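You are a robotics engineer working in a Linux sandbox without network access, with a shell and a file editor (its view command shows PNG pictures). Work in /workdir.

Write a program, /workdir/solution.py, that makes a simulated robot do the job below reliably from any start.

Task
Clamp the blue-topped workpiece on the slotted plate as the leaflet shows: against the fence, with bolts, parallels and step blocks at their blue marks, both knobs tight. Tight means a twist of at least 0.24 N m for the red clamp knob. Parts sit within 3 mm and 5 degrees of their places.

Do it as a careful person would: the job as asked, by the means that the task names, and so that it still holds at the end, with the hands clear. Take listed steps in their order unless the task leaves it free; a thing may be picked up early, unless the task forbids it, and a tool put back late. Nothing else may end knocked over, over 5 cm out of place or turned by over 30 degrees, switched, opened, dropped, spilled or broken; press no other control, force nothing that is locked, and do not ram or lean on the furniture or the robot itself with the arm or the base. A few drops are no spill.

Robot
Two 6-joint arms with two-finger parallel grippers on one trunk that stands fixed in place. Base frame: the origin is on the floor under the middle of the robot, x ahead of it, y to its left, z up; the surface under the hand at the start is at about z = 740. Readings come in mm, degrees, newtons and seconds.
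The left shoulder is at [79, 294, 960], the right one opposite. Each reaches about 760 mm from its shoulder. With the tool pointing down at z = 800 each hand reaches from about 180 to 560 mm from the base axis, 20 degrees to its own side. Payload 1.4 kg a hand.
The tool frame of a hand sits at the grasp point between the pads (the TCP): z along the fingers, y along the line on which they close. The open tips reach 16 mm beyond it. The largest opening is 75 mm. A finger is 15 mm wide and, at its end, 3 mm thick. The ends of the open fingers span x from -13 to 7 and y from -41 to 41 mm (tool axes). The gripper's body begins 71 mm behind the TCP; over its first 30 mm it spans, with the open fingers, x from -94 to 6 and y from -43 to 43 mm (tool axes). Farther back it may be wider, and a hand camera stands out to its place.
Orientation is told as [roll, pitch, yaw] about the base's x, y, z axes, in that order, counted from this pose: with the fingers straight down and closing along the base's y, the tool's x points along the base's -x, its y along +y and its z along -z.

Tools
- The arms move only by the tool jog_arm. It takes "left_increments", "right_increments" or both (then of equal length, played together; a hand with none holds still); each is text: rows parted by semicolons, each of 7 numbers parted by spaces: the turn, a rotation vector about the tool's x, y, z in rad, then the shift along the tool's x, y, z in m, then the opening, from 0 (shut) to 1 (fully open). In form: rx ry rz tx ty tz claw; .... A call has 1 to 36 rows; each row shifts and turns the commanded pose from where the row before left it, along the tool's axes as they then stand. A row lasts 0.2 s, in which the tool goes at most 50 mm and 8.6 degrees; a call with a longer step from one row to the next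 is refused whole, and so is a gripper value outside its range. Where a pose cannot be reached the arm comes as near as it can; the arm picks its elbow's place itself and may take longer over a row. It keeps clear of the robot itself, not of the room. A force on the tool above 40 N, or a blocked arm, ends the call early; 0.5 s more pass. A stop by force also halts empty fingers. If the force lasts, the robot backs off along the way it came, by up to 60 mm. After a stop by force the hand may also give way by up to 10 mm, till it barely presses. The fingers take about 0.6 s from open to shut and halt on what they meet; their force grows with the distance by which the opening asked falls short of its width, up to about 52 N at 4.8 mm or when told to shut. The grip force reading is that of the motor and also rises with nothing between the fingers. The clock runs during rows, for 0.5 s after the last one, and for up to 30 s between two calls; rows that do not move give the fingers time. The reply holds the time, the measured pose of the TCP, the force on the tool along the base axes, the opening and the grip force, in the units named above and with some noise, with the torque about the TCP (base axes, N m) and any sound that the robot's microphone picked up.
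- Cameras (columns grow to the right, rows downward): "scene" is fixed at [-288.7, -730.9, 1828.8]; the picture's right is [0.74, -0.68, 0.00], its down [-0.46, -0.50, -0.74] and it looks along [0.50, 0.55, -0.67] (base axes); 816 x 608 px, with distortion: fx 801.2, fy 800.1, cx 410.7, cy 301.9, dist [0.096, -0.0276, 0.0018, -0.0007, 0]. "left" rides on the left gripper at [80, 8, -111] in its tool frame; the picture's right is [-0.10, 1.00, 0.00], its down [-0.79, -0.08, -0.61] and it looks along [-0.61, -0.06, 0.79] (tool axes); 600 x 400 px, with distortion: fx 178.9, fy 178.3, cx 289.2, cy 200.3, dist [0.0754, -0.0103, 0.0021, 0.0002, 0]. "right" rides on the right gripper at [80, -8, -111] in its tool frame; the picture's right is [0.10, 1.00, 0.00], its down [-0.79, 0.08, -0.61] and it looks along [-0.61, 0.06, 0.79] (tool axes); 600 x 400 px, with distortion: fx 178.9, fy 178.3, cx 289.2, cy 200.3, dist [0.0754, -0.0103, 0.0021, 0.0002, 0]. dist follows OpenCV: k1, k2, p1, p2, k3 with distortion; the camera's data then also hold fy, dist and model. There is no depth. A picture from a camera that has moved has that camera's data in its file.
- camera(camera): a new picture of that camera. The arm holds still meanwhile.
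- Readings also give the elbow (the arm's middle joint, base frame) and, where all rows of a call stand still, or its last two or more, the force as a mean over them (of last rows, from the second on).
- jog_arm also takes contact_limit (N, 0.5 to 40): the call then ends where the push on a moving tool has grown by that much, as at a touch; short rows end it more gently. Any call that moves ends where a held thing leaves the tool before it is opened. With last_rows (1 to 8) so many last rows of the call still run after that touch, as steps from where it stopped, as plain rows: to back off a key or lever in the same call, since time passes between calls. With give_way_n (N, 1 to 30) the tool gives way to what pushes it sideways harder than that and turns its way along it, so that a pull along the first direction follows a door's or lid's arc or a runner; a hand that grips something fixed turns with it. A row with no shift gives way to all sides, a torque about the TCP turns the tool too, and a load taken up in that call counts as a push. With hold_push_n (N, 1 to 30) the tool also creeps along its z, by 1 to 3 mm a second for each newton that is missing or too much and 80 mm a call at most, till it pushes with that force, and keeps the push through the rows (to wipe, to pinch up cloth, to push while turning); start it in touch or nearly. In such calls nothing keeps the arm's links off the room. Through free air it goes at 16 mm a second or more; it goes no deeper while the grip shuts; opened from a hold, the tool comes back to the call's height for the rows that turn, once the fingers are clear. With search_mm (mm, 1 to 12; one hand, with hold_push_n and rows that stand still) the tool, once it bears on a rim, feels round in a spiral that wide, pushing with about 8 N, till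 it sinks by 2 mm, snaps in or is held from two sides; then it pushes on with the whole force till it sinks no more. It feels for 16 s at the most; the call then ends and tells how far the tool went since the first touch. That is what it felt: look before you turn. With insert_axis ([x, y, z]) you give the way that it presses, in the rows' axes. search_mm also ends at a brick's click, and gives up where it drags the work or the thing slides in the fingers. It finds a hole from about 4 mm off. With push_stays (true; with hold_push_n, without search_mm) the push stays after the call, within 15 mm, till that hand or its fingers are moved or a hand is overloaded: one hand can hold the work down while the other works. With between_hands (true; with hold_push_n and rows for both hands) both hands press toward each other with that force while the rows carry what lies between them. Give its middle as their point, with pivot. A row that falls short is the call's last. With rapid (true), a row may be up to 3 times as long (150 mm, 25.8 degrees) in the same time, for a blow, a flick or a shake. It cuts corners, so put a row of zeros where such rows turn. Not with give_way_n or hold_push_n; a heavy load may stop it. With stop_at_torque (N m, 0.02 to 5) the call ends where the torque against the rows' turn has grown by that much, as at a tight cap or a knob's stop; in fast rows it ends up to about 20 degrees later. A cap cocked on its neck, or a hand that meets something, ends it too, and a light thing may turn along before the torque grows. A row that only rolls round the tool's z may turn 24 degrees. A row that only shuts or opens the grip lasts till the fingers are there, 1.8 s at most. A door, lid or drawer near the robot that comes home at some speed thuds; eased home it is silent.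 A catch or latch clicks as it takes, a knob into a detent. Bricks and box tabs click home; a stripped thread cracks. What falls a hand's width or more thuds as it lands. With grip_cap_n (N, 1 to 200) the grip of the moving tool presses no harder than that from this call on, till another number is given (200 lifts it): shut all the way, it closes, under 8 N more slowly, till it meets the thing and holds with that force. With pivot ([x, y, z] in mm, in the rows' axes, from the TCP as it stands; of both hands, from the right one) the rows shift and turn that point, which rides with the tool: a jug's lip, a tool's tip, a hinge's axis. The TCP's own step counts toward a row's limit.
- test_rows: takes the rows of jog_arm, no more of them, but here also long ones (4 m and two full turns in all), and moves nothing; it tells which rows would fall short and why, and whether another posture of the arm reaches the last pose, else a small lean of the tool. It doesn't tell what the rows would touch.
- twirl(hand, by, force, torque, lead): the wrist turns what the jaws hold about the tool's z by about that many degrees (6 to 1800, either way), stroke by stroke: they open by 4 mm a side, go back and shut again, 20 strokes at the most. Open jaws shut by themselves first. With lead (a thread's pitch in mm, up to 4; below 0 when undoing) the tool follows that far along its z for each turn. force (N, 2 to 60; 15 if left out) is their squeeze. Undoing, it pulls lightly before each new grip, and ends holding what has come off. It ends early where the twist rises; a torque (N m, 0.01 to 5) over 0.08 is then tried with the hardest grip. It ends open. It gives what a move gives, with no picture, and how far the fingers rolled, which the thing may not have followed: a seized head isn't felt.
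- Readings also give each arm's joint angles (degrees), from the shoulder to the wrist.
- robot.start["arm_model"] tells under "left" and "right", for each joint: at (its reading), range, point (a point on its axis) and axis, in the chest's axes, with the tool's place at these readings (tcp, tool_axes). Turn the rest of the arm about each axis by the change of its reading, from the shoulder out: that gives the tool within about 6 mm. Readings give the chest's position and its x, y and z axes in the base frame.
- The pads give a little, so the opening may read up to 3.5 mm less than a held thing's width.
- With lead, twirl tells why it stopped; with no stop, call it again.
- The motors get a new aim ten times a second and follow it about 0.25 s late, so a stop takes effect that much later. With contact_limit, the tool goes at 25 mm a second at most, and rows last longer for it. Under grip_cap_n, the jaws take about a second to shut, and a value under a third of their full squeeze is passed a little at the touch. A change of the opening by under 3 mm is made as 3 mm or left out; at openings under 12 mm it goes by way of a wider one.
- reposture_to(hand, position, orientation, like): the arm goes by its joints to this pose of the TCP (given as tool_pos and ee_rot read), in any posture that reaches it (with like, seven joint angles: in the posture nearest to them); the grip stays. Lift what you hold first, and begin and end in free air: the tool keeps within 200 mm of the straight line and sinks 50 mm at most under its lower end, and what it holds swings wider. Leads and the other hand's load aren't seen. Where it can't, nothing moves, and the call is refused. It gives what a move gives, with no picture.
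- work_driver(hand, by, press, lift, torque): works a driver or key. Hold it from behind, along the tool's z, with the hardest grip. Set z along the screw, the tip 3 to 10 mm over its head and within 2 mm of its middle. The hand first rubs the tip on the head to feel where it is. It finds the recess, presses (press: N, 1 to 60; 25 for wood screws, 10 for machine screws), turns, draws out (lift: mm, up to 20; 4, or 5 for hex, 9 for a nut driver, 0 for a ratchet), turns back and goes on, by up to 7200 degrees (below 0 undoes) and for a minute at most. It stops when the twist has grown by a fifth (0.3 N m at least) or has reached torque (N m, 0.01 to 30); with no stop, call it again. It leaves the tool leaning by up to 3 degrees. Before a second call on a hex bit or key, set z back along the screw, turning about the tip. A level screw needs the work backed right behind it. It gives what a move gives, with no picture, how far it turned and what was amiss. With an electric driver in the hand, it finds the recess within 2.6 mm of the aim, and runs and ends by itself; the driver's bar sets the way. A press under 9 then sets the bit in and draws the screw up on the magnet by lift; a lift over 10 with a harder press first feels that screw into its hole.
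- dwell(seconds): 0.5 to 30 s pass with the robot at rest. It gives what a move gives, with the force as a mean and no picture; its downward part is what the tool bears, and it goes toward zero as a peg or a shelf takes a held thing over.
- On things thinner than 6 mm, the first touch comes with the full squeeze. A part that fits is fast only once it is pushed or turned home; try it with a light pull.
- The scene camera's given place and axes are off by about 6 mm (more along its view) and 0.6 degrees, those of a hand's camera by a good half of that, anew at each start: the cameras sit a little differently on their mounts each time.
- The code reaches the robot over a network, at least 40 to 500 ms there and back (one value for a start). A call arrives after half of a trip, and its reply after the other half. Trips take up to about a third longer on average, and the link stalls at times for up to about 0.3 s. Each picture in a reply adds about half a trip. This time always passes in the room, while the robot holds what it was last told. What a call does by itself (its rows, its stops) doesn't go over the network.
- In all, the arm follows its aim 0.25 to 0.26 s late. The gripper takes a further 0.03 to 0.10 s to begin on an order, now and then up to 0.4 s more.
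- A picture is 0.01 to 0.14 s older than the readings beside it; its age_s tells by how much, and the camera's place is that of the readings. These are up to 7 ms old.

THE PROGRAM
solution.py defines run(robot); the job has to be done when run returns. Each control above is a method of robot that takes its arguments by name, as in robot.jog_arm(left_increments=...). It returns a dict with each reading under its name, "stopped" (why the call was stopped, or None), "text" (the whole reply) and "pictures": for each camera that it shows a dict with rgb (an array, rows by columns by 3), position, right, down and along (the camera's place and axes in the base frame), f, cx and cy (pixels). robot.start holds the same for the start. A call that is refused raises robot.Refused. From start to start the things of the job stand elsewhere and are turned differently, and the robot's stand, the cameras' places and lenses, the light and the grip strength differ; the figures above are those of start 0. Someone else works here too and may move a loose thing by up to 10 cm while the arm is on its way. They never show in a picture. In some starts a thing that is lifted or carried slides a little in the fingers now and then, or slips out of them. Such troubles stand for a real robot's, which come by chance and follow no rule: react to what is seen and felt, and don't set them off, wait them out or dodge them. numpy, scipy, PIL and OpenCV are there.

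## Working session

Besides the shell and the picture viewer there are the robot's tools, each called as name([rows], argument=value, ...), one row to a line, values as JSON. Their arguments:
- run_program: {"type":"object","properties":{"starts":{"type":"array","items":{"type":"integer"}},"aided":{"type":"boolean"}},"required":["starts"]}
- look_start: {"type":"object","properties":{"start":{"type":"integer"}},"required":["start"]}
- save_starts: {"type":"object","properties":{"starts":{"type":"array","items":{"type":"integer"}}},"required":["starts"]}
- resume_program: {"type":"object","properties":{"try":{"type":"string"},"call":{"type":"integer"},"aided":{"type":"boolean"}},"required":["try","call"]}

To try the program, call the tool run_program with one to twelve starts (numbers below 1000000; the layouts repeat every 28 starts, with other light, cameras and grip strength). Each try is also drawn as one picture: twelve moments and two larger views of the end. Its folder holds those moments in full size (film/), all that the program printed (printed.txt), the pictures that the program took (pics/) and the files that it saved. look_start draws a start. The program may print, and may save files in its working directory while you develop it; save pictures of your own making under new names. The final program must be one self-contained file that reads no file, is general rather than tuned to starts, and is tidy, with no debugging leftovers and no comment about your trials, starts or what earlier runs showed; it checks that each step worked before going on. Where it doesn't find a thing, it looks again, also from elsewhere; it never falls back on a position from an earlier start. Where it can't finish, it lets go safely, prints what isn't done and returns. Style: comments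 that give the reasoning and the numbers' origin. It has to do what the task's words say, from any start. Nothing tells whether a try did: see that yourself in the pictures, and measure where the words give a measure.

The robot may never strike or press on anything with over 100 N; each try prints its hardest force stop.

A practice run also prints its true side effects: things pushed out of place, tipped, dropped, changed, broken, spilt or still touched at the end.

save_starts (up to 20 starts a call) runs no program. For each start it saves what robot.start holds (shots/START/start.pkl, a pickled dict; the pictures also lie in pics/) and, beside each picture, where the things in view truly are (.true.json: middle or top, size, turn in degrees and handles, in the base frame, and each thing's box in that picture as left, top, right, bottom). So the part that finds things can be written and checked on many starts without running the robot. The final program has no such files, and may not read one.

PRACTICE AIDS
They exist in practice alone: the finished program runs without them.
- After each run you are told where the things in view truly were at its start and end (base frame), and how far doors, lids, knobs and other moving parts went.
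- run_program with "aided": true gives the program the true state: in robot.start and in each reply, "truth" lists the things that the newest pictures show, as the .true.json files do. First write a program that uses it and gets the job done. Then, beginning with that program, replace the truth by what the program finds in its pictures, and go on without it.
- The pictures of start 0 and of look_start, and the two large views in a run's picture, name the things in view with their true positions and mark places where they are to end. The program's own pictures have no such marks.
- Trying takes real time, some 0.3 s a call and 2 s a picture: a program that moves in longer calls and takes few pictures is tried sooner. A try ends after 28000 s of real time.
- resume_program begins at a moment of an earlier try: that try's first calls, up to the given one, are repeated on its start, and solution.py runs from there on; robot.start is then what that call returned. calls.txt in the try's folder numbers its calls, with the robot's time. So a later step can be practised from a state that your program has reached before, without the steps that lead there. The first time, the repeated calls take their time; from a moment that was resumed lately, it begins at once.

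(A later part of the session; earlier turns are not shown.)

run_program(starts=[164,163,174,180,184,186,193,189,172,188,194,177], aided=true)

```text
start 164: the program ran to its end; ended at 2616 s after 1470 calls; force stops 0; side effects: none; picture: runs/048_start164/film.png
truly, at the start (base frame, mm): stop fence middle [422.0, -184.0, 759.0], turned 85.0 degrees; blue-topped workpiece middle [266.0, 270.0, 750.0], turned -119.0 degrees; slot bolt middle [477.0, -254.0, 787.0], turned -88.0 degrees; short parallel middle [315.0, 187.0, 748.0], turned -133.0 degrees; tall step block middle [494.0, 196.0, 762.0], turned -96.0 degrees; strap clamp middle [385.0, 322.0, 745.0], turned 57.0 degrees; thick washer middle [328.0, -261.0, 759.0], turned -88.0 degrees; slot bolt middle [480.0, -322.0, 787.0], turned -88.0 degrees; short parallel middle [468.0, 308.0, 748.0], turned -86.0 degrees; tall step block middle [646.0, 264.0, 762.0], turned 6.0 degrees; strap clamp middle [513.0, 259.0, 745.0], turned -163.0 degrees; thick washer middle [330.0, -328.0, 759.0], turned -88.0 degrees; red clamp knob middle [275.0, -185.0, 750.0], turned -51.0 degrees; red clamp knob middle [233.0, -349.0, 758.0], turned 156.0 degrees; clamping kit board middle [369.0, -293.0, 752.0], turned -88.0 degrees; bearing cap middle [330.0, -405.0, 746.0], turned 0.0 degrees
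truly, at the end (base frame, mm): stop fence middle [432.0, -10.0, 779.0], turned 90.0 degrees; blue-topped workpiece middle [400.0, -11.0, 796.0], turned 90.0 degrees; slot bolt middle [400.0, 34.0, 796.0], turned -95.0 degrees; short parallel middle [389.0, -30.0, 778.0], turned -89.0 degrees; tall step block middle [399.0, -88.0, 792.0], turned -90.0 degrees; strap clamp middle [400.0, 44.0, 811.0], turned 90.0 degrees; thick washer middle [400.0, -53.0, 818.0], turned -14.0 degrees; slot bolt middle [400.0, -52.0, 796.0], turned -95.0 degrees; short parallel middle [388.0, 10.0, 778.0], turned -90.0 degrees; tall step block middle [400.0, 67.0, 792.0], turned 89.0 degrees; strap clamp middle [399.0, -64.0, 811.0], turned -91.0 degrees; thick washer middle [400.0, 34.0, 818.0], turned 59.0 degrees; red clamp knob middle [400.0, -52.0, 830.0], turned -29.0 degrees; red clamp knob middle [400.0, 34.0, 830.0], turned -39.0 degrees; short gib strip middle [273.0, -536.0, 751.0], turned 0.0 degrees; long gib strip middle [323.0, -548.0, 751.0], turned 0.0 degrees
The workpiece is clamped.

start 163: the program ran to its end; ended at 2739 s after 1717 calls; force stops 0; side effects: none; picture: runs/048_start163/film.png
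truly, at the start (base frame, mm): stop fence middle [541.0, -319.0, 767.0], turned 58.0 degrees; blue-topped workpiece middle [371.0, 113.0, 750.0], turned -60.0 degrees; slot bolt middle [587.0, -322.0, 787.0], turned -92.0 degrees; short parallel middle [450.0, 141.0, 748.0], turned -174.0 degrees; tall step block middle [597.0, 48.0, 762.0], turned -109.0 degrees; strap clamp middle [502.0, 130.0, 745.0], turned -87.0 degrees; thick washer middle [437.0, -317.0, 759.0], turned -92.0 degrees; slot bolt middle [584.0, -390.0, 787.0], turned -92.0 degrees; short parallel middle [304.0, 174.0, 748.0], turned 12.0 degrees; tall step block middle [715.0, 158.0, 762.0], turned 72.0 degrees; strap clamp middle [570.0, 171.0, 745.0], turned -65.0 degrees; thick washer middle [434.0, -385.0, 759.0], turned -92.0 degrees; red clamp knob middle [288.0, -298.0, 750.0], turned 132.0 degrees; red clamp knob middle [300.0, -482.0, 750.0], turned -12.0 degrees; red sealing washer middle [280.0, 565.0, 758.0], turned 0.0 degrees; knurled bowl nut middle [335.0, 565.0, 755.0], turned 0.0 degrees
truly, at the end (base frame, mm): stop fence middle [482.0, -110.0, 779.0], turned 90.0 degrees; blue-topped workpiece middle [450.0, -111.0, 796.0], turned 90.0 degrees; slot bolt middle [450.0, -67.0, 796.0], turned -95.0 degrees; short parallel middle [439.0, -130.0, 778.0], turned 89.0 degrees; tall step block middle [450.0, -190.0, 792.0], turned -90.0 degrees; strap clamp middle [450.0, -165.0, 811.0], turned -89.0 degrees; thick washer middle [449.0, -152.0, 818.0], turned -102.0 degrees; slot bolt middle [450.0, -152.0, 796.0], turned -95.0 degrees; short parallel middle [439.0, -90.0, 778.0], turned -90.0 degrees; tall step block middle [449.0, -32.0, 792.0], turned 89.0 degrees;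 strap clamp middle [450.0, -55.0, 811.0], turned 89.0 degrees; thick washer middle [450.0, -66.0, 818.0], turned 44.0 degrees; red clamp knob middle [450.0, -152.0, 830.0], turned 3.0 degrees; red clamp knob middle [450.0, -67.0, 830.0], turned 139.0 degrees; float bowl middle [210.0, 565.0, 766.0], turned 0.0 degrees; knurled bowl nut middle [335.0, 565.0, 755.0], turned 0.0 degrees
The workpiece is clamped.

start 174: the program ran to its end; ended at 2347 s after 1538 calls; force stops 0; side effects: none; picture: runs/048_start174/film.png
truly, at the start (base frame, mm): stop fence middle [509.0, -311.0, 767.0], turned -96.0 degrees; blue-topped workpiece middle [369.0, 172.0, 750.0], turned 22.0 degrees; slot bolt middle [618.0, -311.0, 787.0], turned -91.0 degrees; short parallel middle [450.0, 150.0, 748.0], turned -137.0 degrees; tall step block middle [641.0, 75.0, 762.0], turned 173.0 degrees; strap clamp middle [546.0, 270.0, 745.0], turned 89.0 degrees; thick washer middle [468.0, -308.0, 759.0], turned -91.0 degrees; slot bolt middle [617.0, -379.0, 787.0], turned -91.0 degrees; short parallel middle [584.0, 190.0, 748.0], turned -93.0 degrees; tall step block middle [733.0, 207.0, 762.0], turned 105.0 degrees; strap clamp middle [671.0, 172.0, 745.0], turned -113.0 degrees; thick washer middle [467.0, -376.0, 759.0], turned -91.0 degrees; red clamp knob middle [389.0, -242.0, 750.0], turned -172.0 degrees; red clamp knob middle [332.0, -334.0, 750.0], turned 177.0 degrees; float bowl middle [260.0, 615.0, 766.0], turned 0.0 degrees; red sealing washer middle [330.0, 615.0, 758.0], turned 0.0 degrees
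truly, at the end (base frame, mm): stop fence middle [532.0, -60.0, 779.0], turned -90.0 degrees; blue-topped workpiece middle [500.0, -62.0, 796.0], turned 90.0 degrees; slot bolt middle [500.0, -17.0, 796.0], turned -95.0 degrees; short parallel middle [487.0, -81.0, 778.0], turned -89.0 degrees; tall step block middle [501.0, -138.0, 792.0], turned -90.0 degrees; strap clamp middle [500.0, -4.0, 811.0], turned 88.0 degrees; thick washer middle [500.0, -102.0, 818.0], turned -100.0 degrees; slot bolt middle [500.0, -103.0, 796.0], turned -95.0 degrees; short parallel middle [489.0, -40.0, 778.0], turned -90.0 degrees; tall step block middle [499.0, 19.0, 792.0], turned 90.0 degrees; strap clamp middle [500.0, -114.0, 811.0], turned -88.0 degrees; thick washer middle [500.0, -17.0, 818.0], turned -59.0 degrees; red clamp knob middle [500.0, -103.0, 830.0], turned 43.0 degrees; red clamp knob middle [500.0, -17.0, 830.0], turned 41.0 degrees; float bowl middle [260.0, 615.0, 766.0], turned 0.0 degrees; red sealing washer middle [330.0, 615.0, 758.0], turned 0.0 degrees
The workpiece is clamped.

start 180: the program ran to its end; ended at 2472 s after 1728 calls; force stops 0; side effects: none; picture: runs/048_start180/film.png
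truly, at the start (base frame, mm): stop fence middle [568.0, -364.0, 755.0], turned -96.0 degrees; blue-topped workpiece middle [362.0, 228.0, 750.0], turned -158.0 degrees; slot bolt middle [610.0, -288.0, 787.0], turned -90.0 degrees; short parallel middle [398.0, 134.0, 748.0], turned 131.0 degrees; tall step block middle [623.0, -27.0, 762.0], turned 97.0 degrees; strap clamp middle [501.0, 152.0, 745.0], turned 168.0 degrees; thick washer middle [460.0, -288.0, 759.0], turned -90.0 degrees; slot bolt middle [610.0, -356.0, 787.0], turned -90.0 degrees; short parallel middle [621.0, 98.0, 748.0], turned -75.0 degrees; tall step block middle [674.0, 197.0, 762.0], turned 140.0 degrees; strap clamp middle [602.0, 207.0, 745.0], turned -94.0 degrees; thick washer middle [460.0, -356.0, 759.0], turned -90.0 degrees; red clamp knob middle [402.0, -221.0, 750.0], turned -112.0 degrees; red clamp knob middle [361.0, -462.0, 750.0], turned 50.0 degrees; clamping kit board middle [500.0, -322.0, 752.0], turned -90.0 degrees; float bowl middle [260.0, 615.0, 766.0], turned 0.0 degrees
truly, at the end (base frame, mm): stop fence middle [532.0, -60.0, 779.0], turned -90.0 degrees; blue-topped workpiece middle [500.0, -61.0, 796.0], turned -90.0 degrees; slot bolt middle [500.0, -17.0, 796.0], turned -95.0 degrees; short parallel middle [489.0, -40.0, 778.0], turned 90.0 degrees; tall step block middle [500.0, -139.0, 792.0], turned -90.0 degrees; strap clamp middle [500.0, -115.0, 811.0], turned -89.0 degrees; thick washer middle [499.0, -103.0, 818.0], turned -110.0 degrees; slot bolt middle [500.0, -103.0, 796.0], turned -95.0 degrees; short parallel middle [489.0, -81.0, 778.0], turned -90.0 degrees; tall step block middle [500.0, 18.0, 792.0], turned 90.0 degrees; strap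 clamp middle [500.0, -5.0, 811.0], turned 89.0 degrees; thick washer middle [500.0, -17.0, 818.0], turned -44.0 degrees; red clamp knob middle [500.0, -103.0, 830.0], turned 146.0 degrees; red clamp knob middle [500.0, -18.0, 830.0], turned 148.0 degrees; float bowl middle [260.0, 615.0, 766.0], turned 0.0 degrees; short gib strip middle [373.0, -586.0, 751.0], turned 0.0 degrees
The workpiece is clamped.

start 184: the program ran to its end; ended at 2942 s after 1646 calls; force stops 0; side effects: none; picture: runs/048_start184/film.png
truly, at the start (base frame, mm): stop fence middle [524.0, -359.0, 759.0], turned 150.0 degrees; blue-topped workpiece middle [347.0, 264.0, 750.0], turned -87.0 degrees; slot bolt middle [604.0, -225.0, 787.0], turned -95.0 degrees; short parallel middle [388.0, 133.0, 748.0], turned -66.0 degrees; tall step block middle [617.0, 113.0, 762.0], turned 107.0 degrees; strap clamp middle [542.0, 223.0, 745.0], turned -90.0 degrees; thick washer middle [455.0, -211.0, 759.0], turned -95.0 degrees; slot bolt middle [599.0, -292.0, 787.0], turned -95.0 degrees; short parallel middle [454.0, 231.0, 748.0], turned -92.0 degrees; tall step block middle [711.0, 261.0, 762.0], turned 53.0 degrees; strap clamp middle [603.0, 226.0, 745.0], turned -88.0 degrees; thick washer middle [449.0, -279.0, 759.0], turned -95.0 degrees; red clamp knob middle [409.0, -225.0, 758.0], turned 113.0 degrees; red clamp knob middle [349.0, -413.0, 752.0], turned -19.0 degrees; clamping kit board middle [492.0, -249.0, 752.0], turned -95.0 degrees; float bowl middle [260.0, 665.0, 766.0], turned 0.0 degrees
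truly, at the end (base frame, mm): stop fence middle [532.0, -10.0, 779.0], turned 90.0 degrees; blue-topped workpiece middle [500.0, -12.0, 796.0], turned -90.0 degrees; slot bolt middle [500.0, 31.0, 796.0], turned -95.0 degrees; short parallel middle [488.0, -30.0, 778.0], turned -90.0 degrees; tall step block middle [500.0, -88.0, 792.0], turned -91.0 degrees; strap clamp middle [500.0, -64.0, 811.0], turned -91.0 degrees; thick washer middle [500.0, -53.0, 818.0], turned 174.0 degrees; slot bolt middle [500.0, -53.0, 796.0], turned -95.0 degrees; short parallel middle [489.0, 9.0, 778.0], turned -90.0 degrees; tall step block middle [499.0, 68.0, 792.0], turned 90.0 degrees; strap clamp middle [500.0, 45.0, 811.0], turned 90.0 degrees; thick washer middle [501.0, 32.0, 818.0], turned -16.0 degrees; red clamp knob middle [500.0, -53.0, 830.0], turned -35.0 degrees; red clamp knob middle [500.0, 31.0, 830.0], turned 42.0 degrees; bearing cap middle [377.0, -441.0, 746.0], turned -32.0 degrees; short gib strip middle [373.0, -536.0, 751.0], turned 0.0 degrees
The workpiece is clamped.

start 186: the program ran to its end; ended at 2259 s after 1586 calls; force stops 0; side effects: none; picture: runs/048_start186/film.png
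truly, at the start (base frame, mm): stop fence middle [515.0, -393.0, 769.0], turned -91.0 degrees; blue-topped workpiece middle [316.0, 221.0, 750.0], turned -37.0 degrees; slot bolt middle [591.0, -360.0, 787.0], turned -91.0 degrees; short parallel middle [384.0, 103.0, 748.0], turned 28.0 degrees; tall step block middle [573.0, -8.0, 762.0], turned 156.0 degrees; strap clamp middle [464.0, 223.0, 745.0], turned -104.0 degrees; thick washer middle [441.0, -357.0, 759.0], turned -91.0 degrees; slot bolt middle [590.0, -428.0, 787.0], turned -91.0 degrees; short parallel middle [461.0, 142.0, 748.0], turned -128.0 degrees; tall step block middle [631.0, 195.0, 762.0], turned 28.0 degrees; strap clamp middle [533.0, 113.0, 745.0], turned -117.0 degrees; thick washer middle [440.0, -425.0, 759.0], turned -91.0 degrees; red clamp knob middle [313.0, -251.0, 750.0], turned 174.0 degrees; red clamp knob middle [319.0, -445.0, 753.0], turned -101.0 degrees; red sealing washer middle [280.0, 565.0, 758.0], turned 0.0 degrees; knurled bowl nut middle [335.0, 565.0, 755.0], turned 0.0 degrees
truly, at the end (base frame, mm): stop fence middle [482.0, -110.0, 779.0], turned -90.0 degrees; blue-topped workpiece middle [450.0, -111.0, 796.0], turned -90.0 degrees; slot bolt middle [450.0, -67.0, 796.0], turned -95.0 degrees; short parallel middle [438.0, -130.0, 778.0], turned -90.0 degrees; tall step block middle [450.0, -189.0, 792.0], turned -89.0 degrees; strap clamp middle [450.0, -56.0, 811.0], turned 88.0 degrees; thick washer middle [449.0, -152.0, 818.0], turned -1.0 degrees; slot bolt middle [450.0, -153.0, 796.0], turned -95.0 degrees; short parallel middle [438.0, -90.0, 778.0], turned -89.0 degrees; tall step block middle [450.0, -32.0, 792.0], turned 90.0 degrees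; strap clamp middle [450.0, -165.0, 811.0], turned -89.0 degrees; thick washer middle [450.0, -66.0, 818.0], turned -76.0 degrees; red clamp knob middle [450.0, -152.0, 830.0], turned 155.0 degrees; red clamp knob middle [450.0, -67.0, 830.0], turned 53.0 degrees; float bowl middle [210.0, 565.0, 766.0], turned 0.0 degrees; red sealing washer middle [280.0, 565.0, 758.0], turned 0.0 degrees
The workpiece is clamped.

start 193: the program ran to its end; ended at 3461 s after 2388 calls; force stops 0; side effects: none; picture: runs/048_start193/film.png
truly, at the start (base frame, mm): stop fence middle [649.0, -379.0, 761.0], turned 136.0 degrees; blue-topped workpiece middle [386.0, 238.0, 750.0], turned 173.0 degrees; slot bolt middle [685.0, -319.0, 787.0], turned -88.0 degrees; short parallel middle [354.0, 42.0, 748.0], turned 159.0 degrees; tall step block middle [643.0, -61.0, 762.0], turned -21.0 degrees; strap clamp middle [522.0, 152.0, 745.0], turned -18.0 degrees; thick washer middle [535.0, -326.0, 759.0], turned -88.0 degrees; slot bolt middle [688.0, -387.0, 787.0], turned -88.0 degrees; short parallel middle [476.0, 239.0, 748.0], turned 176.0 degrees; tall step block middle [651.0, 169.0, 762.0], turned -34.0 degrees; strap clamp middle [582.0, 232.0, 745.0], turned -83.0 degrees; thick washer middle [538.0, -394.0, 759.0], turned -88.0 degrees; red clamp knob middle [382.0, -233.0, 750.0], turned -144.0 degrees; red clamp knob middle [391.0, -292.0, 750.0], turned 7.0 degrees; short gib strip middle [373.0, -586.0, 751.0], turned 0.0 degrees; float bowl middle [260.0, 615.0, 766.0], turned 0.0 degrees
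truly, at the end (base frame, mm): stop fence middle [532.0, -60.0, 779.0], turned 90.0 degrees; blue-topped workpiece middle [500.0, -61.0, 796.0], turned 90.0 degrees; slot bolt middle [500.0, -16.0, 796.0], turned -95.0 degrees; short parallel middle [488.0, -80.0, 778.0], turned 90.0 degrees; tall step block middle [500.0, -137.0, 792.0], turned -90.0 degrees; strap clamp middle [500.0, -113.0, 811.0], turned -89.0 degrees; thick washer middle [499.0, -102.0, 818.0], turned -12.0 degrees; slot bolt middle [500.0, -103.0, 796.0], turned -95.0 degrees; short parallel middle [488.0, -41.0, 778.0], turned -90.0 degrees; tall step block middle [500.0, 18.0, 792.0], turned 90.0 degrees; strap clamp middle [500.0, -6.0, 811.0], turned 88.0 degrees; thick washer middle [500.0, -17.0, 818.0], turned -2.0 degrees; red clamp knob middle [500.0, -102.0, 830.0], turned 143.0 degrees; red clamp knob middle [500.0, -16.0, 830.0], turned 2.0 degrees; float bowl middle [260.0, 615.0, 766.0], turned 0.0 degrees; red sealing washer middle [330.0, 615.0, 758.0], turned 0.0 degrees
The workpiece is clamped.

start 189: the program ran to its end; ended at 2539 s after 1899 calls; force stops 0; side effects: none; picture: runs/048_start189/film.png
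truly, at the start (base frame, mm): stop fence middle [528.0, -366.0, 767.0], turned 32.0 degrees; blue-topped workpiece middle [371.0, 220.0, 750.0], turned 169.0 degrees; slot bolt middle [594.0, -279.0, 787.0], turned -79.0 degrees; short parallel middle [387.0, 6.0, 748.0], turned 103.0 degrees; tall step block middle [634.0, 106.0, 762.0], turned 76.0 degrees; strap clamp middle [544.0, 164.0, 745.0], turned -91.0 degrees; thick washer middle [447.0, -307.0, 759.0], turned -79.0 degrees; slot bolt middle [607.0, -346.0, 787.0], turned -79.0 degrees; short parallel middle [371.0, 108.0, 748.0], turned -72.0 degrees; tall step block middle [689.0, 199.0, 762.0], turned -154.0 degrees; strap clamp middle [600.0, 193.0, 745.0], turned -91.0 degrees; thick washer middle [460.0, -374.0, 759.0], turned -79.0 degrees; red clamp knob middle [352.0, -105.0, 750.0], turned -152.0 degrees; red clamp knob middle [362.0, -368.0, 758.0], turned -96.0 degrees; float bowl middle [260.0, 615.0, 766.0], turned 0.0 degrees; clamping kit board middle [493.0, -333.0, 752.0], turned -79.0 degrees
truly, at the end (base frame, mm): stop fence middle [532.0, -60.0, 779.0], turned 90.0 degrees; blue-topped workpiece middle [500.0, -60.0, 796.0], turned 90.0 degrees; slot bolt middle [500.0, -17.0, 796.0], turned -95.0 degrees; short parallel middle [489.0, -80.0, 778.0], turned 90.0 degrees; tall step block middle [500.0, -137.0, 792.0], turned -89.0 degrees; strap clamp middle [500.0, -114.0, 811.0], turned -90.0 degrees; thick washer middle [500.0, -102.0, 818.0], turned 122.0 degrees; slot bolt middle [500.0, -102.0, 796.0], turned -95.0 degrees; short parallel middle [488.0, -40.0, 778.0], turned -90.0 degrees; tall step block middle [499.0, 18.0, 792.0], turned 89.0 degrees; strap clamp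 middle [500.0, -5.0, 811.0], turned 89.0 degrees; thick washer middle [500.0, -18.0, 818.0], turned -55.0 degrees; red clamp knob middle [500.0, -102.0, 830.0], turned 47.0 degrees; red clamp knob middle [500.0, -18.0, 830.0], turned -127.0 degrees; short gib strip middle [373.0, -586.0, 751.0], turned 0.0 degrees; bearing cap middle [430.0, -455.0, 746.0], turned 0.0 degrees
The workpiece is clamped.

start 172: the program ran to its end; ended at 2501 s after 1362 calls; force stops 0; side effects: none; picture: runs/048_start172/film.png
truly, at the start (base frame, mm): stop fence middle [506.0, -172.0, 767.0], turned 78.0 degrees; blue-topped workpiece middle [257.0, 184.0, 750.0], turned -82.0 degrees; slot bolt middle [539.0, -178.0, 787.0], turned -93.0 degrees; short parallel middle [284.0, 367.0, 748.0], turned -139.0 degrees; tall step block middle [518.0, 260.0, 762.0], turned 134.0 degrees; strap clamp middle [545.0, 347.0, 745.0], turned -100.0 degrees; thick washer middle [389.0, -170.0, 759.0], turned -93.0 degrees; slot bolt middle [535.0, -246.0, 787.0], turned -93.0 degrees; short parallel middle [481.0, 353.0, 748.0], turned 3.0 degrees; tall step block middle [701.0, 373.0, 762.0], turned -20.0 degrees; strap clamp middle [420.0, 315.0, 745.0], turned -91.0 degrees; thick washer middle [385.0, -238.0, 759.0], turned -93.0 degrees; red clamp knob middle [240.0, -55.0, 750.0], turned -57.0 degrees; red clamp knob middle [259.0, -245.0, 750.0], turned -137.0 degrees; short gib strip middle [273.0, -436.0, 751.0], turned 0.0 degrees; long gib strip middle [323.0, -448.0, 751.0], turned 0.0 degrees
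truly, at the end (base frame, mm): stop fence middle [432.0, 90.0, 779.0], turned 90.0 degrees; blue-topped workpiece middle [400.0, 88.0, 796.0], turned -90.0 degrees; slot bolt middle [400.0, 133.0, 796.0], turned -95.0 degrees; short parallel middle [389.0, 109.0, 778.0], turned -90.0 degrees; tall step block middle [401.0, 11.0, 792.0], turned -90.0 degrees; strap clamp middle [400.0, 144.0, 811.0], turned 91.0 degrees; thick washer middle [400.0, 47.0, 818.0], turned -58.0 degrees; slot bolt middle [400.0, 48.0, 796.0], turned -95.0 degrees; short parallel middle [388.0, 69.0, 778.0], turned -90.0 degrees; tall step block middle [400.0, 168.0, 792.0], turned 90.0 degrees; strap clamp middle [400.0, 36.0, 811.0], turned -90.0 degrees; thick washer middle [400.0, 133.0, 818.0], turned -46.0 degrees; red clamp knob middle [400.0, 48.0, 830.0], turned 54.0 degrees; red clamp knob middle [400.0, 133.0, 830.0], turned 43.0 degrees; short gib strip middle [273.0, -436.0, 751.0], turned 0.0 degrees; long gib strip middle [323.0, -448.0, 751.0], turned 0.0 degrees
The workpiece is clamped.

start 188: the program ran to its end; ended at 2116 s after 1378 calls; force stops 0; side effects: none; picture: runs/048_start188/film.png
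truly, at the start (base frame, mm): stop fence middle [406.0, -446.0, 759.0], turned -12.0 degrees; blue-topped workpiece middle [204.0, 15.0, 750.0], turned 166.0 degrees; slot bolt middle [477.0, -322.0, 787.0], turned -89.0 degrees; short parallel middle [285.0, 124.0, 748.0], turned 140.0 degrees; tall step block middle [473.0, -20.0, 762.0], turned -17.0 degrees; strap clamp middle [390.0, 182.0, 745.0], turned -92.0 degrees; thick washer middle [327.0, -326.0, 759.0], turned -89.0 degrees; slot bolt middle [479.0, -390.0, 787.0], turned -89.0 degrees; short parallel middle [406.0, 124.0, 748.0], turned 93.0 degrees; tall step block middle [557.0, 180.0, 762.0], turned -92.0 degrees; strap clamp middle [500.0, 87.0, 745.0], turned -79.0 degrees; thick washer middle [329.0, -394.0, 759.0], turned -89.0 degrees; red clamp knob middle [251.0, -380.0, 758.0], turned 138.0 degrees; red clamp knob middle [277.0, -479.0, 752.0], turned -94.0 degrees; clamping kit board middle [368.0, -359.0, 752.0], turned -89.0 degrees; bearing cap middle [253.0, -495.0, 746.0], turned -11.0 degrees
truly, at the end (base frame, mm): stop fence middle [382.0, -110.0, 779.0], turned 90.0 degrees; blue-topped workpiece middle [204.0, 15.0, 750.0], turned 166.0 degrees; slot bolt middle [350.0, -67.0, 795.0], turned -91.0 degrees; short parallel middle [191.0, 156.0, 748.0], turned 134.0 degrees; tall step block middle [473.0, -20.0, 762.0], turned -17.0 degrees; strap clamp middle [390.0, 182.0, 745.0], turned -92.0 degrees; thick washer middle [327.0, -326.0, 759.0], turned -89.0 degrees; slot bolt middle [350.0, -152.0, 795.0], turned -88.0 degrees; short parallel middle [406.0, 124.0, 748.0], turned 93.0 degrees; tall step block middle [557.0, 180.0, 762.0], turned -92.0 degrees; strap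 clamp middle [500.0, 87.0, 745.0], turned -79.0 degrees; thick washer middle [329.0, -394.0, 759.0], turned -89.0 degrees; red clamp knob middle [251.0, -380.0, 758.0], turned 138.0 degrees; red clamp knob middle [277.0, -479.0, 752.0], turned -94.0 degrees; bearing cap middle [253.0, -495.0, 746.0], turned -11.0 degrees; knurled bowl nut middle [235.0, 565.0, 755.0], turned 0.0 degrees
Stopping: a parallel could not be put in its place.
Not done: parallel not placed, parallel not placed, workpiece not placed, step block not placed, step block not placed, strap not placed, strap not placed, washer not placed, washer not placed, knob not placed, knob not placed.

start 194: the program ran to its end; ended at 2783 s after 1558 calls; force stops 0; side effects: none; picture: runs/048_start194/film.png
truly, at the start (base frame, mm): stop fence middle [536.0, -327.0, 759.0], turned 133.0 degrees; blue-topped workpiece middle [246.0, 261.0, 750.0], turned -112.0 degrees; slot bolt middle [454.0, -224.0, 787.0], turned -91.0 degrees; short parallel middle [218.0, 145.0, 748.0], turned -130.0 degrees; tall step block middle [477.0, 116.0, 762.0], turned -109.0 degrees; strap clamp middle [395.0, 243.0, 745.0], turned -90.0 degrees; thick washer middle [304.0, -221.0, 759.0], turned -91.0 degrees; slot bolt middle [452.0, -292.0, 787.0], turned -91.0 degrees; short parallel middle [315.0, 227.0, 748.0], turned -1.0 degrees; tall step block middle [500.0, 292.0, 762.0], turned -25.0 degrees; strap clamp middle [465.0, 193.0, 745.0], turned -86.0 degrees; thick washer middle [302.0, -289.0, 759.0], turned -91.0 degrees; red clamp knob middle [219.0, -153.0, 750.0], turned -18.0 degrees; red clamp knob middle [197.0, -381.0, 750.0], turned -36.0 degrees; clamping kit board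 middle [343.0, -256.0, 752.0], turned -91.0 degrees; bearing cap middle [375.0, -405.0, 746.0], turned 0.0 degrees
truly, at the end (base frame, mm): stop fence middle [382.0, -10.0, 779.0], turned 90.0 degrees; blue-topped workpiece middle [350.0, -11.0, 796.0], turned 90.0 degrees; slot bolt middle [350.0, 32.0, 796.0], turned -95.0 degrees; short parallel middle [339.0, -31.0, 778.0], turned 90.0 degrees; tall step block middle [350.0, -88.0, 792.0], turned -90.0 degrees; strap clamp middle [350.0, 45.0, 811.0], turned 90.0 degrees; thick washer middle [350.0, -52.0, 818.0], turned -42.0 degrees; slot bolt middle [350.0, -51.0, 796.0], turned -95.0 degrees; short parallel middle [339.0, 8.0, 778.0], turned 90.0 degrees; tall step block middle [350.0, 68.0, 792.0], turned 90.0 degrees; strap clamp middle [350.0, -65.0, 811.0], turned -90.0 degrees; thick washer middle [350.0, 32.0, 818.0], turned 62.0 degrees; red clamp knob middle [350.0, -51.0, 830.0], turned 47.0 degrees; red clamp knob middle [350.0, 32.0, 830.0], turned 6.0 degrees; short gib strip middle [223.0, -536.0, 751.0], turned 0.0 degrees; long gib strip middle [273.0, -548.0, 751.0], turned 0.0 degrees
The workpiece is clamped.

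start 177: the program ran to its end; ended at 3957 s after 2099 calls; force stops 0; side effects: mt knob0 on the floor; picture: runs/048_start177/film.png
truly, at the start (base frame, mm): stop fence middle [571.0, -158.0, 763.0], turned -94.0 degrees; blue-topped workpiece middle [356.0, 235.0, 750.0], turned 45.0 degrees; slot bolt middle [627.0, -174.0, 787.0], turned -86.0 degrees; short parallel middle [368.0, 141.0, 748.0], turned -33.0 degrees; tall step block middle [637.0, 155.0, 762.0], turned 150.0 degrees; strap clamp middle [532.0, 274.0, 745.0], turned -86.0 degrees; thick washer middle [477.0, -184.0, 759.0], turned -86.0 degrees; slot bolt middle [632.0, -241.0, 787.0], turned -86.0 degrees; short parallel middle [451.0, 246.0, 748.0], turned -83.0 degrees; tall step block middle [760.0, 320.0, 762.0], turned 55.0 degrees; strap clamp middle [612.0, 254.0, 745.0], turned 137.0 degrees; thick washer middle [482.0, -251.0, 759.0], turned -86.0 degrees; red clamp knob middle [351.0, -57.0, 750.0], turned -36.0 degrees; red clamp knob middle [326.0, -211.0, 750.0], turned 135.0 degrees; short gib strip middle [373.0, -486.0, 751.0], turned 0.0 degrees; long gib strip middle [423.0, -498.0, 751.0], turned 0.0 degrees
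truly, at the end (base frame, mm): stop fence middle [532.0, 40.0, 779.0], turned -90.0 degrees; blue-topped workpiece middle [500.0, 40.0, 796.0], turned -90.0 degrees; slot bolt middle [500.0, 84.0, 795.0], turned -91.0 degrees; short parallel middle [489.0, 19.0, 778.0], turned -91.0 degrees; tall step block middle [500.0, -38.0, 792.0], turned -90.0 degrees; strap clamp middle [500.0, -14.0, 811.0], turned -90.0 degrees; thick washer middle [500.0, -3.0, 818.0], turned 126.0 degrees; slot bolt middle [500.0, -3.0, 795.0], turned -90.0 degrees; short parallel middle [488.0, 61.0, 778.0], turned 90.0 degrees; tall step block middle [499.0, 119.0, 792.0], turned 90.0 degrees; strap clamp middle [501.0, 95.0, 811.0], turned 91.0 degrees; thick washer middle [500.0, 84.0, 818.0], turned -68.0 degrees; red clamp knob middle [159.0, -232.0, 10.0], turned -100.0 degrees; red clamp knob middle [326.0, -211.0, 750.0], turned 135.0 degrees; short gib strip middle [373.0, -486.0, 751.0], turned 0.0 degrees; long gib strip middle [423.0, -498.0, 751.0], turned 0.0 degrees
Stopping: a knob could not be put in its place.
Not done: knob not placed, knob not placed.
```

```bash
cd /workdir; for d in runs/048_start*; do echo "== $d"; grep -E "^PRINT|^Traceback" $d/dbg.txt | cut -c1-130; done
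```

```text
== runs/048_start163
PRINT Mishap: a parallel is not where it was expected. t=415
PRINT Mishap: a parallel has slid too far in the fingers. t=459
PRINT Mishap: the right arm was stopped (stopped in row 5 (right hand): the held thing left the tool; the commanded pose is now th
PRINT The workpiece is clamped. t=2739
== runs/048_start164
PRINT The workpiece is clamped. t=2616
== runs/048_start172
PRINT Mishap: a step block has slid too far in the fingers. t=880
PRINT The workpiece is clamped. t=2501
== runs/048_start174
PRINT Mishap: a parallel is 1.9 mm off its place. t=546
PRINT The workpiece is clamped. t=2347
== runs/048_start177
PRINT Mishap: the left arm was stopped (stopped in row 3 (left hand): the held thing left the tool; the commanded pose is now the 
PRINT Mishap: the fingers missed a parallel. t=661
PRINT Mishap: the left arm was stopped (stopped in row 4 (left hand): the held thing left the tool; the commanded pose is now the 
PRINT Mishap: the left arm was stopped (stopped in row 11 (left hand): the held thing left the tool; the commanded pose is now the
PRINT Mishap: a knob was not found. t=2116
PRINT Mishap: a knob was not found. t=2372
PRINT Mishap: a knob was not found. t=2626
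PRINT Mishap: a knob was not found. t=2883
PRINT Mishap: a knob was not found. t=3137
PRINT Mishap: a knob was not found. t=3394
PRINT Mishap: a knob is not where it was expected. t=3491
PRINT Mishap: a knob was not found. t=3720
PRINT Mishap: a knob was not found. t=3945
PRINT Stopping: a knob could not be put in its place. t=3945
PRINT Not done: knob not placed, knob not placed. t=3957
== runs/048_start180
PRINT Mishap: the right arm was stopped (stopped in row 7 (right hand): the held thing left the tool; the commanded pose is now th
PRINT Mishap: a step block is 1.8 mm off its place. t=1000
PRINT Mishap: a strap is not where it was expected. t=1231
PRINT The workpiece is clamped. t=2472
== runs/048_start184
PRINT Mishap: the fingers missed a step block. t=1021
PRINT Mishap: a strap is 1.8 mm off its place. t=1233
PRINT Mishap: the fingers did not get down round a knob. t=2283
PRINT The workpiece is clamped. t=2941
== runs/048_start186
PRINT Mishap: a step block is 1.9 mm off its place. t=725
PRINT The workpiece is clamped. t=2259
== runs/048_start188
PRINT Mishap: a parallel was not found. t=549
PRINT Mishap: a parallel was not found. t=724
PRINT Mishap: a parallel was not found. t=886
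PRINT Mishap: a parallel was not found. t=1064
PRINT Mishap: a parallel was not found. t=1232
PRINT Mishap: a parallel was not found. t=1406
PRINT Mishap: a parallel was not found. t=1580
PRINT Mishap: a parallel was not found. t=1757
PRINT Mishap: a parallel was not found. t=1940
PRINT Mishap: a parallel was not found. t=2107
PRINT Stopping: a parallel could not be put in its place. t=2107
PRINT Not done: parallel not placed, parallel not placed, workpiece not placed, step block not placed, step block not placed, stra
== runs/048_start189
PRINT Mishap: a step block is 2.2 mm off its place. t=831
PRINT Mishap: a step block is 1.5 mm off its place. t=890
PRINT The workpiece is clamped. t=2539
== runs/048_start193
PRINT Mishap: a bolt sticks in the slot. t=270
PRINT Mishap: a parallel is not where it was expected. t=671
PRINT Mishap: a parallel was not found. t=883
PRINT Mishap: a parallel is not where it was expected. t=907
PRINT Mishap: a parallel was not found. t=1100
PRINT Mishap: a parallel is not where it was expected. t=1133
PRINT Mishap: a parallel was not found. t=1339
PRINT Mishap: a parallel does not show in its place. t=1433
PRINT Mishap: a parallel is 3.5 mm off its place. t=1526
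PRINT Mishap: a parallel is 4.4 mm off its place. t=1603
PRINT Mishap: a step block does not sit in the fingers as it should. t=1966
PRINT The workpiece is clamped. t=3461
== runs/048_start194
PRINT Mishap: a knob is 2.1 mm off its place. t=2032
PRINT The workpiece is clamped. t=2783
```

```bash
cd /workdir; awk '/STEP knob/{f=1} f' runs/048_start177/dbg.txt | grep -vE "^     (load|grip|settle|sight)|^    snap|   wind|!! send" | cut -c1-230 | head -30; echo; awk '/STEP parallel/{f=1} f' runs/048_start188/dbg.txt | grep -vE "^     (load|grip|settle|sight)|^    snap|   wind|!! send" | cut -c1-230 | head -50
```

```text
STEP knob -1
  review bolt (0.4 -42.8 -13.8 yaw 90.0 tilt 0.1) err [0.5 0.2 0.2] yaw -0
   sightings knob [271, 272] 0.77+0.56 [-149.  -97.  -20.]
  inspect knob (-148.8 -96.9 -29.9 yaw 12.8 tilt 0.1) err [0.3 0.1 0.1] yaw 0 cpu 129
 pick knob left cost 2.6 w 30 tilt 7 q [ 60.  52.  81.  44.  94. -80.] hold [ -0.   0.  20. -34. 169.  -2.] to (0.5 -42.7 64.2 yaw 180.0 tilt 0.0)
   track knob (-149.6 -98.8 -29.5 yaw 12.8 tilt 0.1) moved [-1.3 -1.6  0.3 -0.   0.   0. ] err [-0.6 -1.8  0.5] yaw 0
   track knob (-150.0 -99.1 -29.1 yaw 11.7 tilt 0.1) moved [-0.5 -0.2  0.5 -0.   0.  -0. ] err [-1.  -2.1  0.9] yaw 0
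  !! HALT the left arm was stopped (stopped in row 11 (left hand): the held thing left the tool; the commanded pose is now the measured one) [ 60.22  46.69  76.99  52.5   94.5  -81.72] ["left joints allow a turn about the tool's z
  !! MISHAP the left arm was stopped (stopped in row 11 (left hand): the held thing left the tool; the commanded pose is now the measured one) [ 60.2   46.82  76.99  52.39  94.5  -81.7 ] from [ 60.54  52.53  81.07  43.32  94.65 -8
PRINT Mishap: the left arm was stopped (stopped in row 11 (left hand): the held thing left the tool; the commanded pose is now the measured one). t=1862
  review bolt (1.1 -43.6 -13.8 yaw 90.0 tilt 0.1) err [ 1.1 -0.6  0.2] yaw -0
   sightings knob [277, 278] 0.00+0.04 [-150. -100.   33.]
  inspect knob None  cpu 131
   sightings knob [279, 280] 0.00+0.06 [-154. -101.   35.]
  inspect knob None  cpu 132
   sightings knob [281, 282, 283] 0.20+0.27 [-43. -51.  15.] | 0.22+0.21 [ -18. -124.    8.] | 0.20+0.18 [ -35. -128.   10.] | 0.10+0.13 [-50.  49.  14.]
   sightings knob [284, 285, 286] 0.54+0.34 [ -51. -124.   12.] | 0.40+0.14 [  -8. -127.   11.]
   sightings knob [287, 288] 0.43+0.25 [ -47. -118.    4.] | 0.39+0.15 [  -7. -132.   15.] | 0.28+0.26 [-37. -90.  15.] | 0.20+0.16 [ -24. -135.   14.]
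  inspect knob None  cpu 139
   sightings knob [296, 297, 298] 0.34+0.37 [ -61. -118.    3.] | 0.42+0.14 [-48. 117.   7.] | 0.35+0.14 [  50. -121.    8.] | 0.14+0.11 [ 34. -49.  14.]
   sightings knob [309, 310, 311] 0.63+0.24 [ 17. 113.  11.] | 0.46+0.14 [-39. 111.  11.] | 0.29+0.30 [53. 43. 15.] | 0.40+0.19 [ -50. -119.    6.]
   sightings knob [312, 313] 0.52+0.29 [ 26. 127.  18.]
  inspect knob None  cpu 152
PRINT Mishap: a knob was not found. t=2116
  review bolt (0.5 -42.8 -13.9 yaw 89.9 tilt 0.1) err [0.5 0.3 0.1] yaw -0
   sightings knob [316, 317] 0.00+0.07 [-154. -100.   40.]
  inspect knob None  cpu 153
   sightings knob [318, 319, 320] 0.57+0.18 [ -51. -125.   15.]
   sightings knob [321, 322] 0.43+0.19 [ -47. -116.    2.] | 0.37+0.13 [  -1. -120.    6.] | 0.27+0.17 [ -54. -103.   17.] | 0.09+0.11 [ -47. -128.   15.]
  inspect knob None  cpu 156

STEP parallel -1
   sightings parallel [68, 69] 0.32+0.27 [-65. 234. -22.]
  inspect parallel None  cpu 50
   sightings parallel [70, 71] -0.00+0.00 [-65. 234. -22.]
  inspect parallel None  cpu 52
   sightings parallel [72, 73, 74] 0.40+0.27 [-152.  274.  -23.] | 0.55+0.54 [-174.  348.  -24.] | 0.33+0.08 [-187.   68.  -23.] | -0.04+0.19 [-8. 73.  8.]
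   sightings parallel [75, 76, 77] 0.40+0.07 [-182.   78.  -22.] | -0.00+0.22 [-49.  76.   8.] | 0.05+0.20 [-64.  76.   8.] | 0.38+0.23 [-201.  245.  -26.]
   sightings parallel [85, 86, 87] 0.59+0.36 [-160.  266.  -22.] | 0.55+0.02 [-194. -261.  -25.] | 0.60+0.32 [ 141. -487.  -23.] | 0.46+0.02 [-194. -234.  -26.]
   sightings parallel [88, 89] 0.52+0.59 [-159.  265.  -23.]
  inspect parallel None  cpu 65
   sightings parallel [100, 101, 102] 0.65+0.01 [-199. -277.  -26.] | 0.49+0.01 [-199. -227.  -26.] | 0.48+0.02 [-200. -203.  -27.] | 0.49+0.36 [ 187. -168.  -23.]
PRINT Mishap: a parallel was not found. t=549
   sightings parallel [103, 104] -0.00+0.00 [-65. 234. -22.]
  inspect parallel None  cpu 74
   sightings parallel [105, 106, 107] -0.00+0.21 [-24.  74.   8.] | 0.60+0.41 [-217.   71.  -26.] | -0.02+0.19 [-57.  84.   8.] | 0.05+0.18 [-62.  74.   8.]
   sightings parallel [108, 109, 110] 0.34+0.40 [-159.  266.  -22.] | -0.01+0.23 [-54.  77.   8.] | 0.08+0.19 [-6. 74.  8.] | 0.09+0.18 [-62.  82.   8.]
   sightings parallel [118, 119, 120] 0.49+0.31 [-152.  273.  -22.] | 0.55+0.02 [-195. -280.  -25.] | 0.59+0.34 [ 141. -486.  -22.] | -0.06+0.68 [ 102. -485.  -20.]
   sightings parallel [121, 122] 0.57+0.47 [-150.  272.  -25.]
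  inspect parallel None  cpu 90
   sightings parallel [133, 134, 135] 0.49+0.36 [ 187. -168.  -22.] | 0.41+0.24 [-150.  274.  -21.] | 0.63+0.02 [-198. -277.  -25.] | 0.49+0.01 [-198. -237.  -26.]
   sightings parallel [136, 137] 0.07+0.27 [ 186. -158.  -24.]
  inspect parallel None  cpu 98
PRINT Mishap: a parallel was not found. t=724
   sightings parallel [138, 139] -0.00+0.00 [-65. 234. -22.]
  inspect parallel None  cpu 100
   sightings parallel [140, 141, 142] 0.06+0.23 [-176.  287.  -19.] | -0.01+0.22 [-24.  73.   8.] | 0.62+0.38 [-217.   71.  -26.] | 0.11+0.19 [-61.  82.   8.]
   sightings parallel [143, 144, 145] 0.34+0.35 [-153.  273.  -22.] | 0.41+0.14 [-197.  321.  -24.] | -0.01+0.20 [-50.  71.   8.] | 0.03+0.17 [-58.  76.   8.]
   sightings parallel [153, 154, 155] 0.48+0.31 [-151.  275.  -22.] | 0.57+0.01 [-194. -277.  -25.] | 0.58+0.51 [ 113. -489.  -21.] | 0.62+0.36 [ 141. -486.  -22.]
   sightings parallel [156, 157] 0.53+0.47 [-159.  265.  -22.]
  inspect parallel None  cpu 115
   sightings parallel [168, 169, 170] 0.49+0.36 [ 187. -168.  -22.] | 0.64+0.02 [-198. -281.  -25.] | 0.32+0.03 [-200. -121.  -27.] | 0.03+0.20 [ 4. -6.  8.]
PRINT Mishap: a parallel was not found. t=886
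   sightings parallel [171, 172] -0.00+0.00 [-65. 234. -22.]
  inspect parallel None  cpu 124
   sightings parallel [173, 174, 175] 0.35+0.14 [ 31. 155.   7.] | -0.07+0.30 [-85.  64. -19.] | 0.00+0.19 [-2. 81.  8.] | 0.62+0.03 [-194.  278.  -26.]
   sightings parallel [176, 177, 178] 0.34+0.35 [-153.  272.  -22.] | 0.63+0.86 [-200.  118.  -25.] | -0.01+0.17 [-54.  75.   8.] | 0.03+0.13 [-55.  83.   8.]
   sightings parallel [186, 187, 188] 0.45+0.28 [-146.  279.  -22.] | 0.63+0.34 [ 141. -486.  -22.] | 0.55+0.02 [-194. -264.  -25.] | -0.07+0.68 [ 102. -486.  -21.]
   sightings parallel [189, 190] 0.47+0.39 [-152.  272.  -22.]
  inspect parallel None  cpu 139
   sightings parallel [201, 202, 203] 0.49+0.38 [ 187. -167.  -22.] | 0.30+0.25 [-146.  279.  -22.] | 0.63+0.02 [-198. -277.  -26.] | 0.41+0.29 [189.  77. -23.]
   sightings parallel [204, 205] 0.26+0.43 [ 195. -157.  -25.]
  inspect parallel None  cpu 148
PRINT Mishap: a parallel was not found. t=1064
   sightings parallel [206, 207] -0.00+0.00 [-65. 234. -22.]
  inspect parallel None  cpu 150
   sightings parallel [208, 209, 210] 0.06+0.24 [-176.  284.  -19.] | 0.61+0.39 [-216.   71.  -26.] | 0.05+0.17 [-62.  79.   8.] | 0.01+0.17 [-25.  72.   8.]
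   sightings parallel [211, 212, 213] 0.33+0.35 [-154.  272.  -22.] | 0.72+0.18 [-192.  122.  -24.] | 0.41+0.16 [-197.  321.  -24.] | -0.01+0.20 [-50.  68.   8.]
   sightings parallel [221, 222, 223] 0.48+0.32 [-153.  272.  -22.] | 0.61+0.03 [-194. -269.  -25.] | 0.65+0.34 [ 141. -486.  -23.] | -0.10+0.66 [ 102. -486.  -21.]
   sightings parallel [224, 225] 0.44+0.56 [-159.  265.  -23.] | 0.40+0.37 [-146.  278.  -23.]
  inspect parallel None  cpu 164
```

```bash
cd /workdir; export OMP_NUM_THREADS=1; cat sv.py | head -40; python sv.py 048_start188 70 " -159,266,-22" 85 86 87 88 89 121 122 156 157
```

```text
# usage: sv.py run half what n...   what: kind name (zoom on the nearest known thing/load), overlays all known things
from dev import *
run,half,what=sys.argv[1],float(sys.argv[2]),sys.argv[3]
L,get=runviews(run);ims=[]
for n in map(int,sys.argv[4:]):
    v=get(n);s=v.info;items=[(KIND[k].solid,p) for k,p in s['things'] if p is not None]
    if s['load']: items.append((KIND[s['load']].solid,s['tool']@s['hold']))
    c=[KIND[k].middle(p) for k,p in s['things'] if p is not None and k.startswith(what)]
    if what=='load': p=KIND[s['load']].middle(s['tool']@s['hold'])
    elif what=='tcp': p=s['tool'][:3,3]
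    elif ',' in what: p=np.array(eval(what),float)
    else: p=min(c,key=lambda m:norm(m-s['tool'][:3,3]))
    if half==0: ims.append(full(v));continue
    ims+=[label(zoom(v,p,half,380)[0],n),over(v,p,half,items,380,items)]
tile(ims,4 if half else 3)
```

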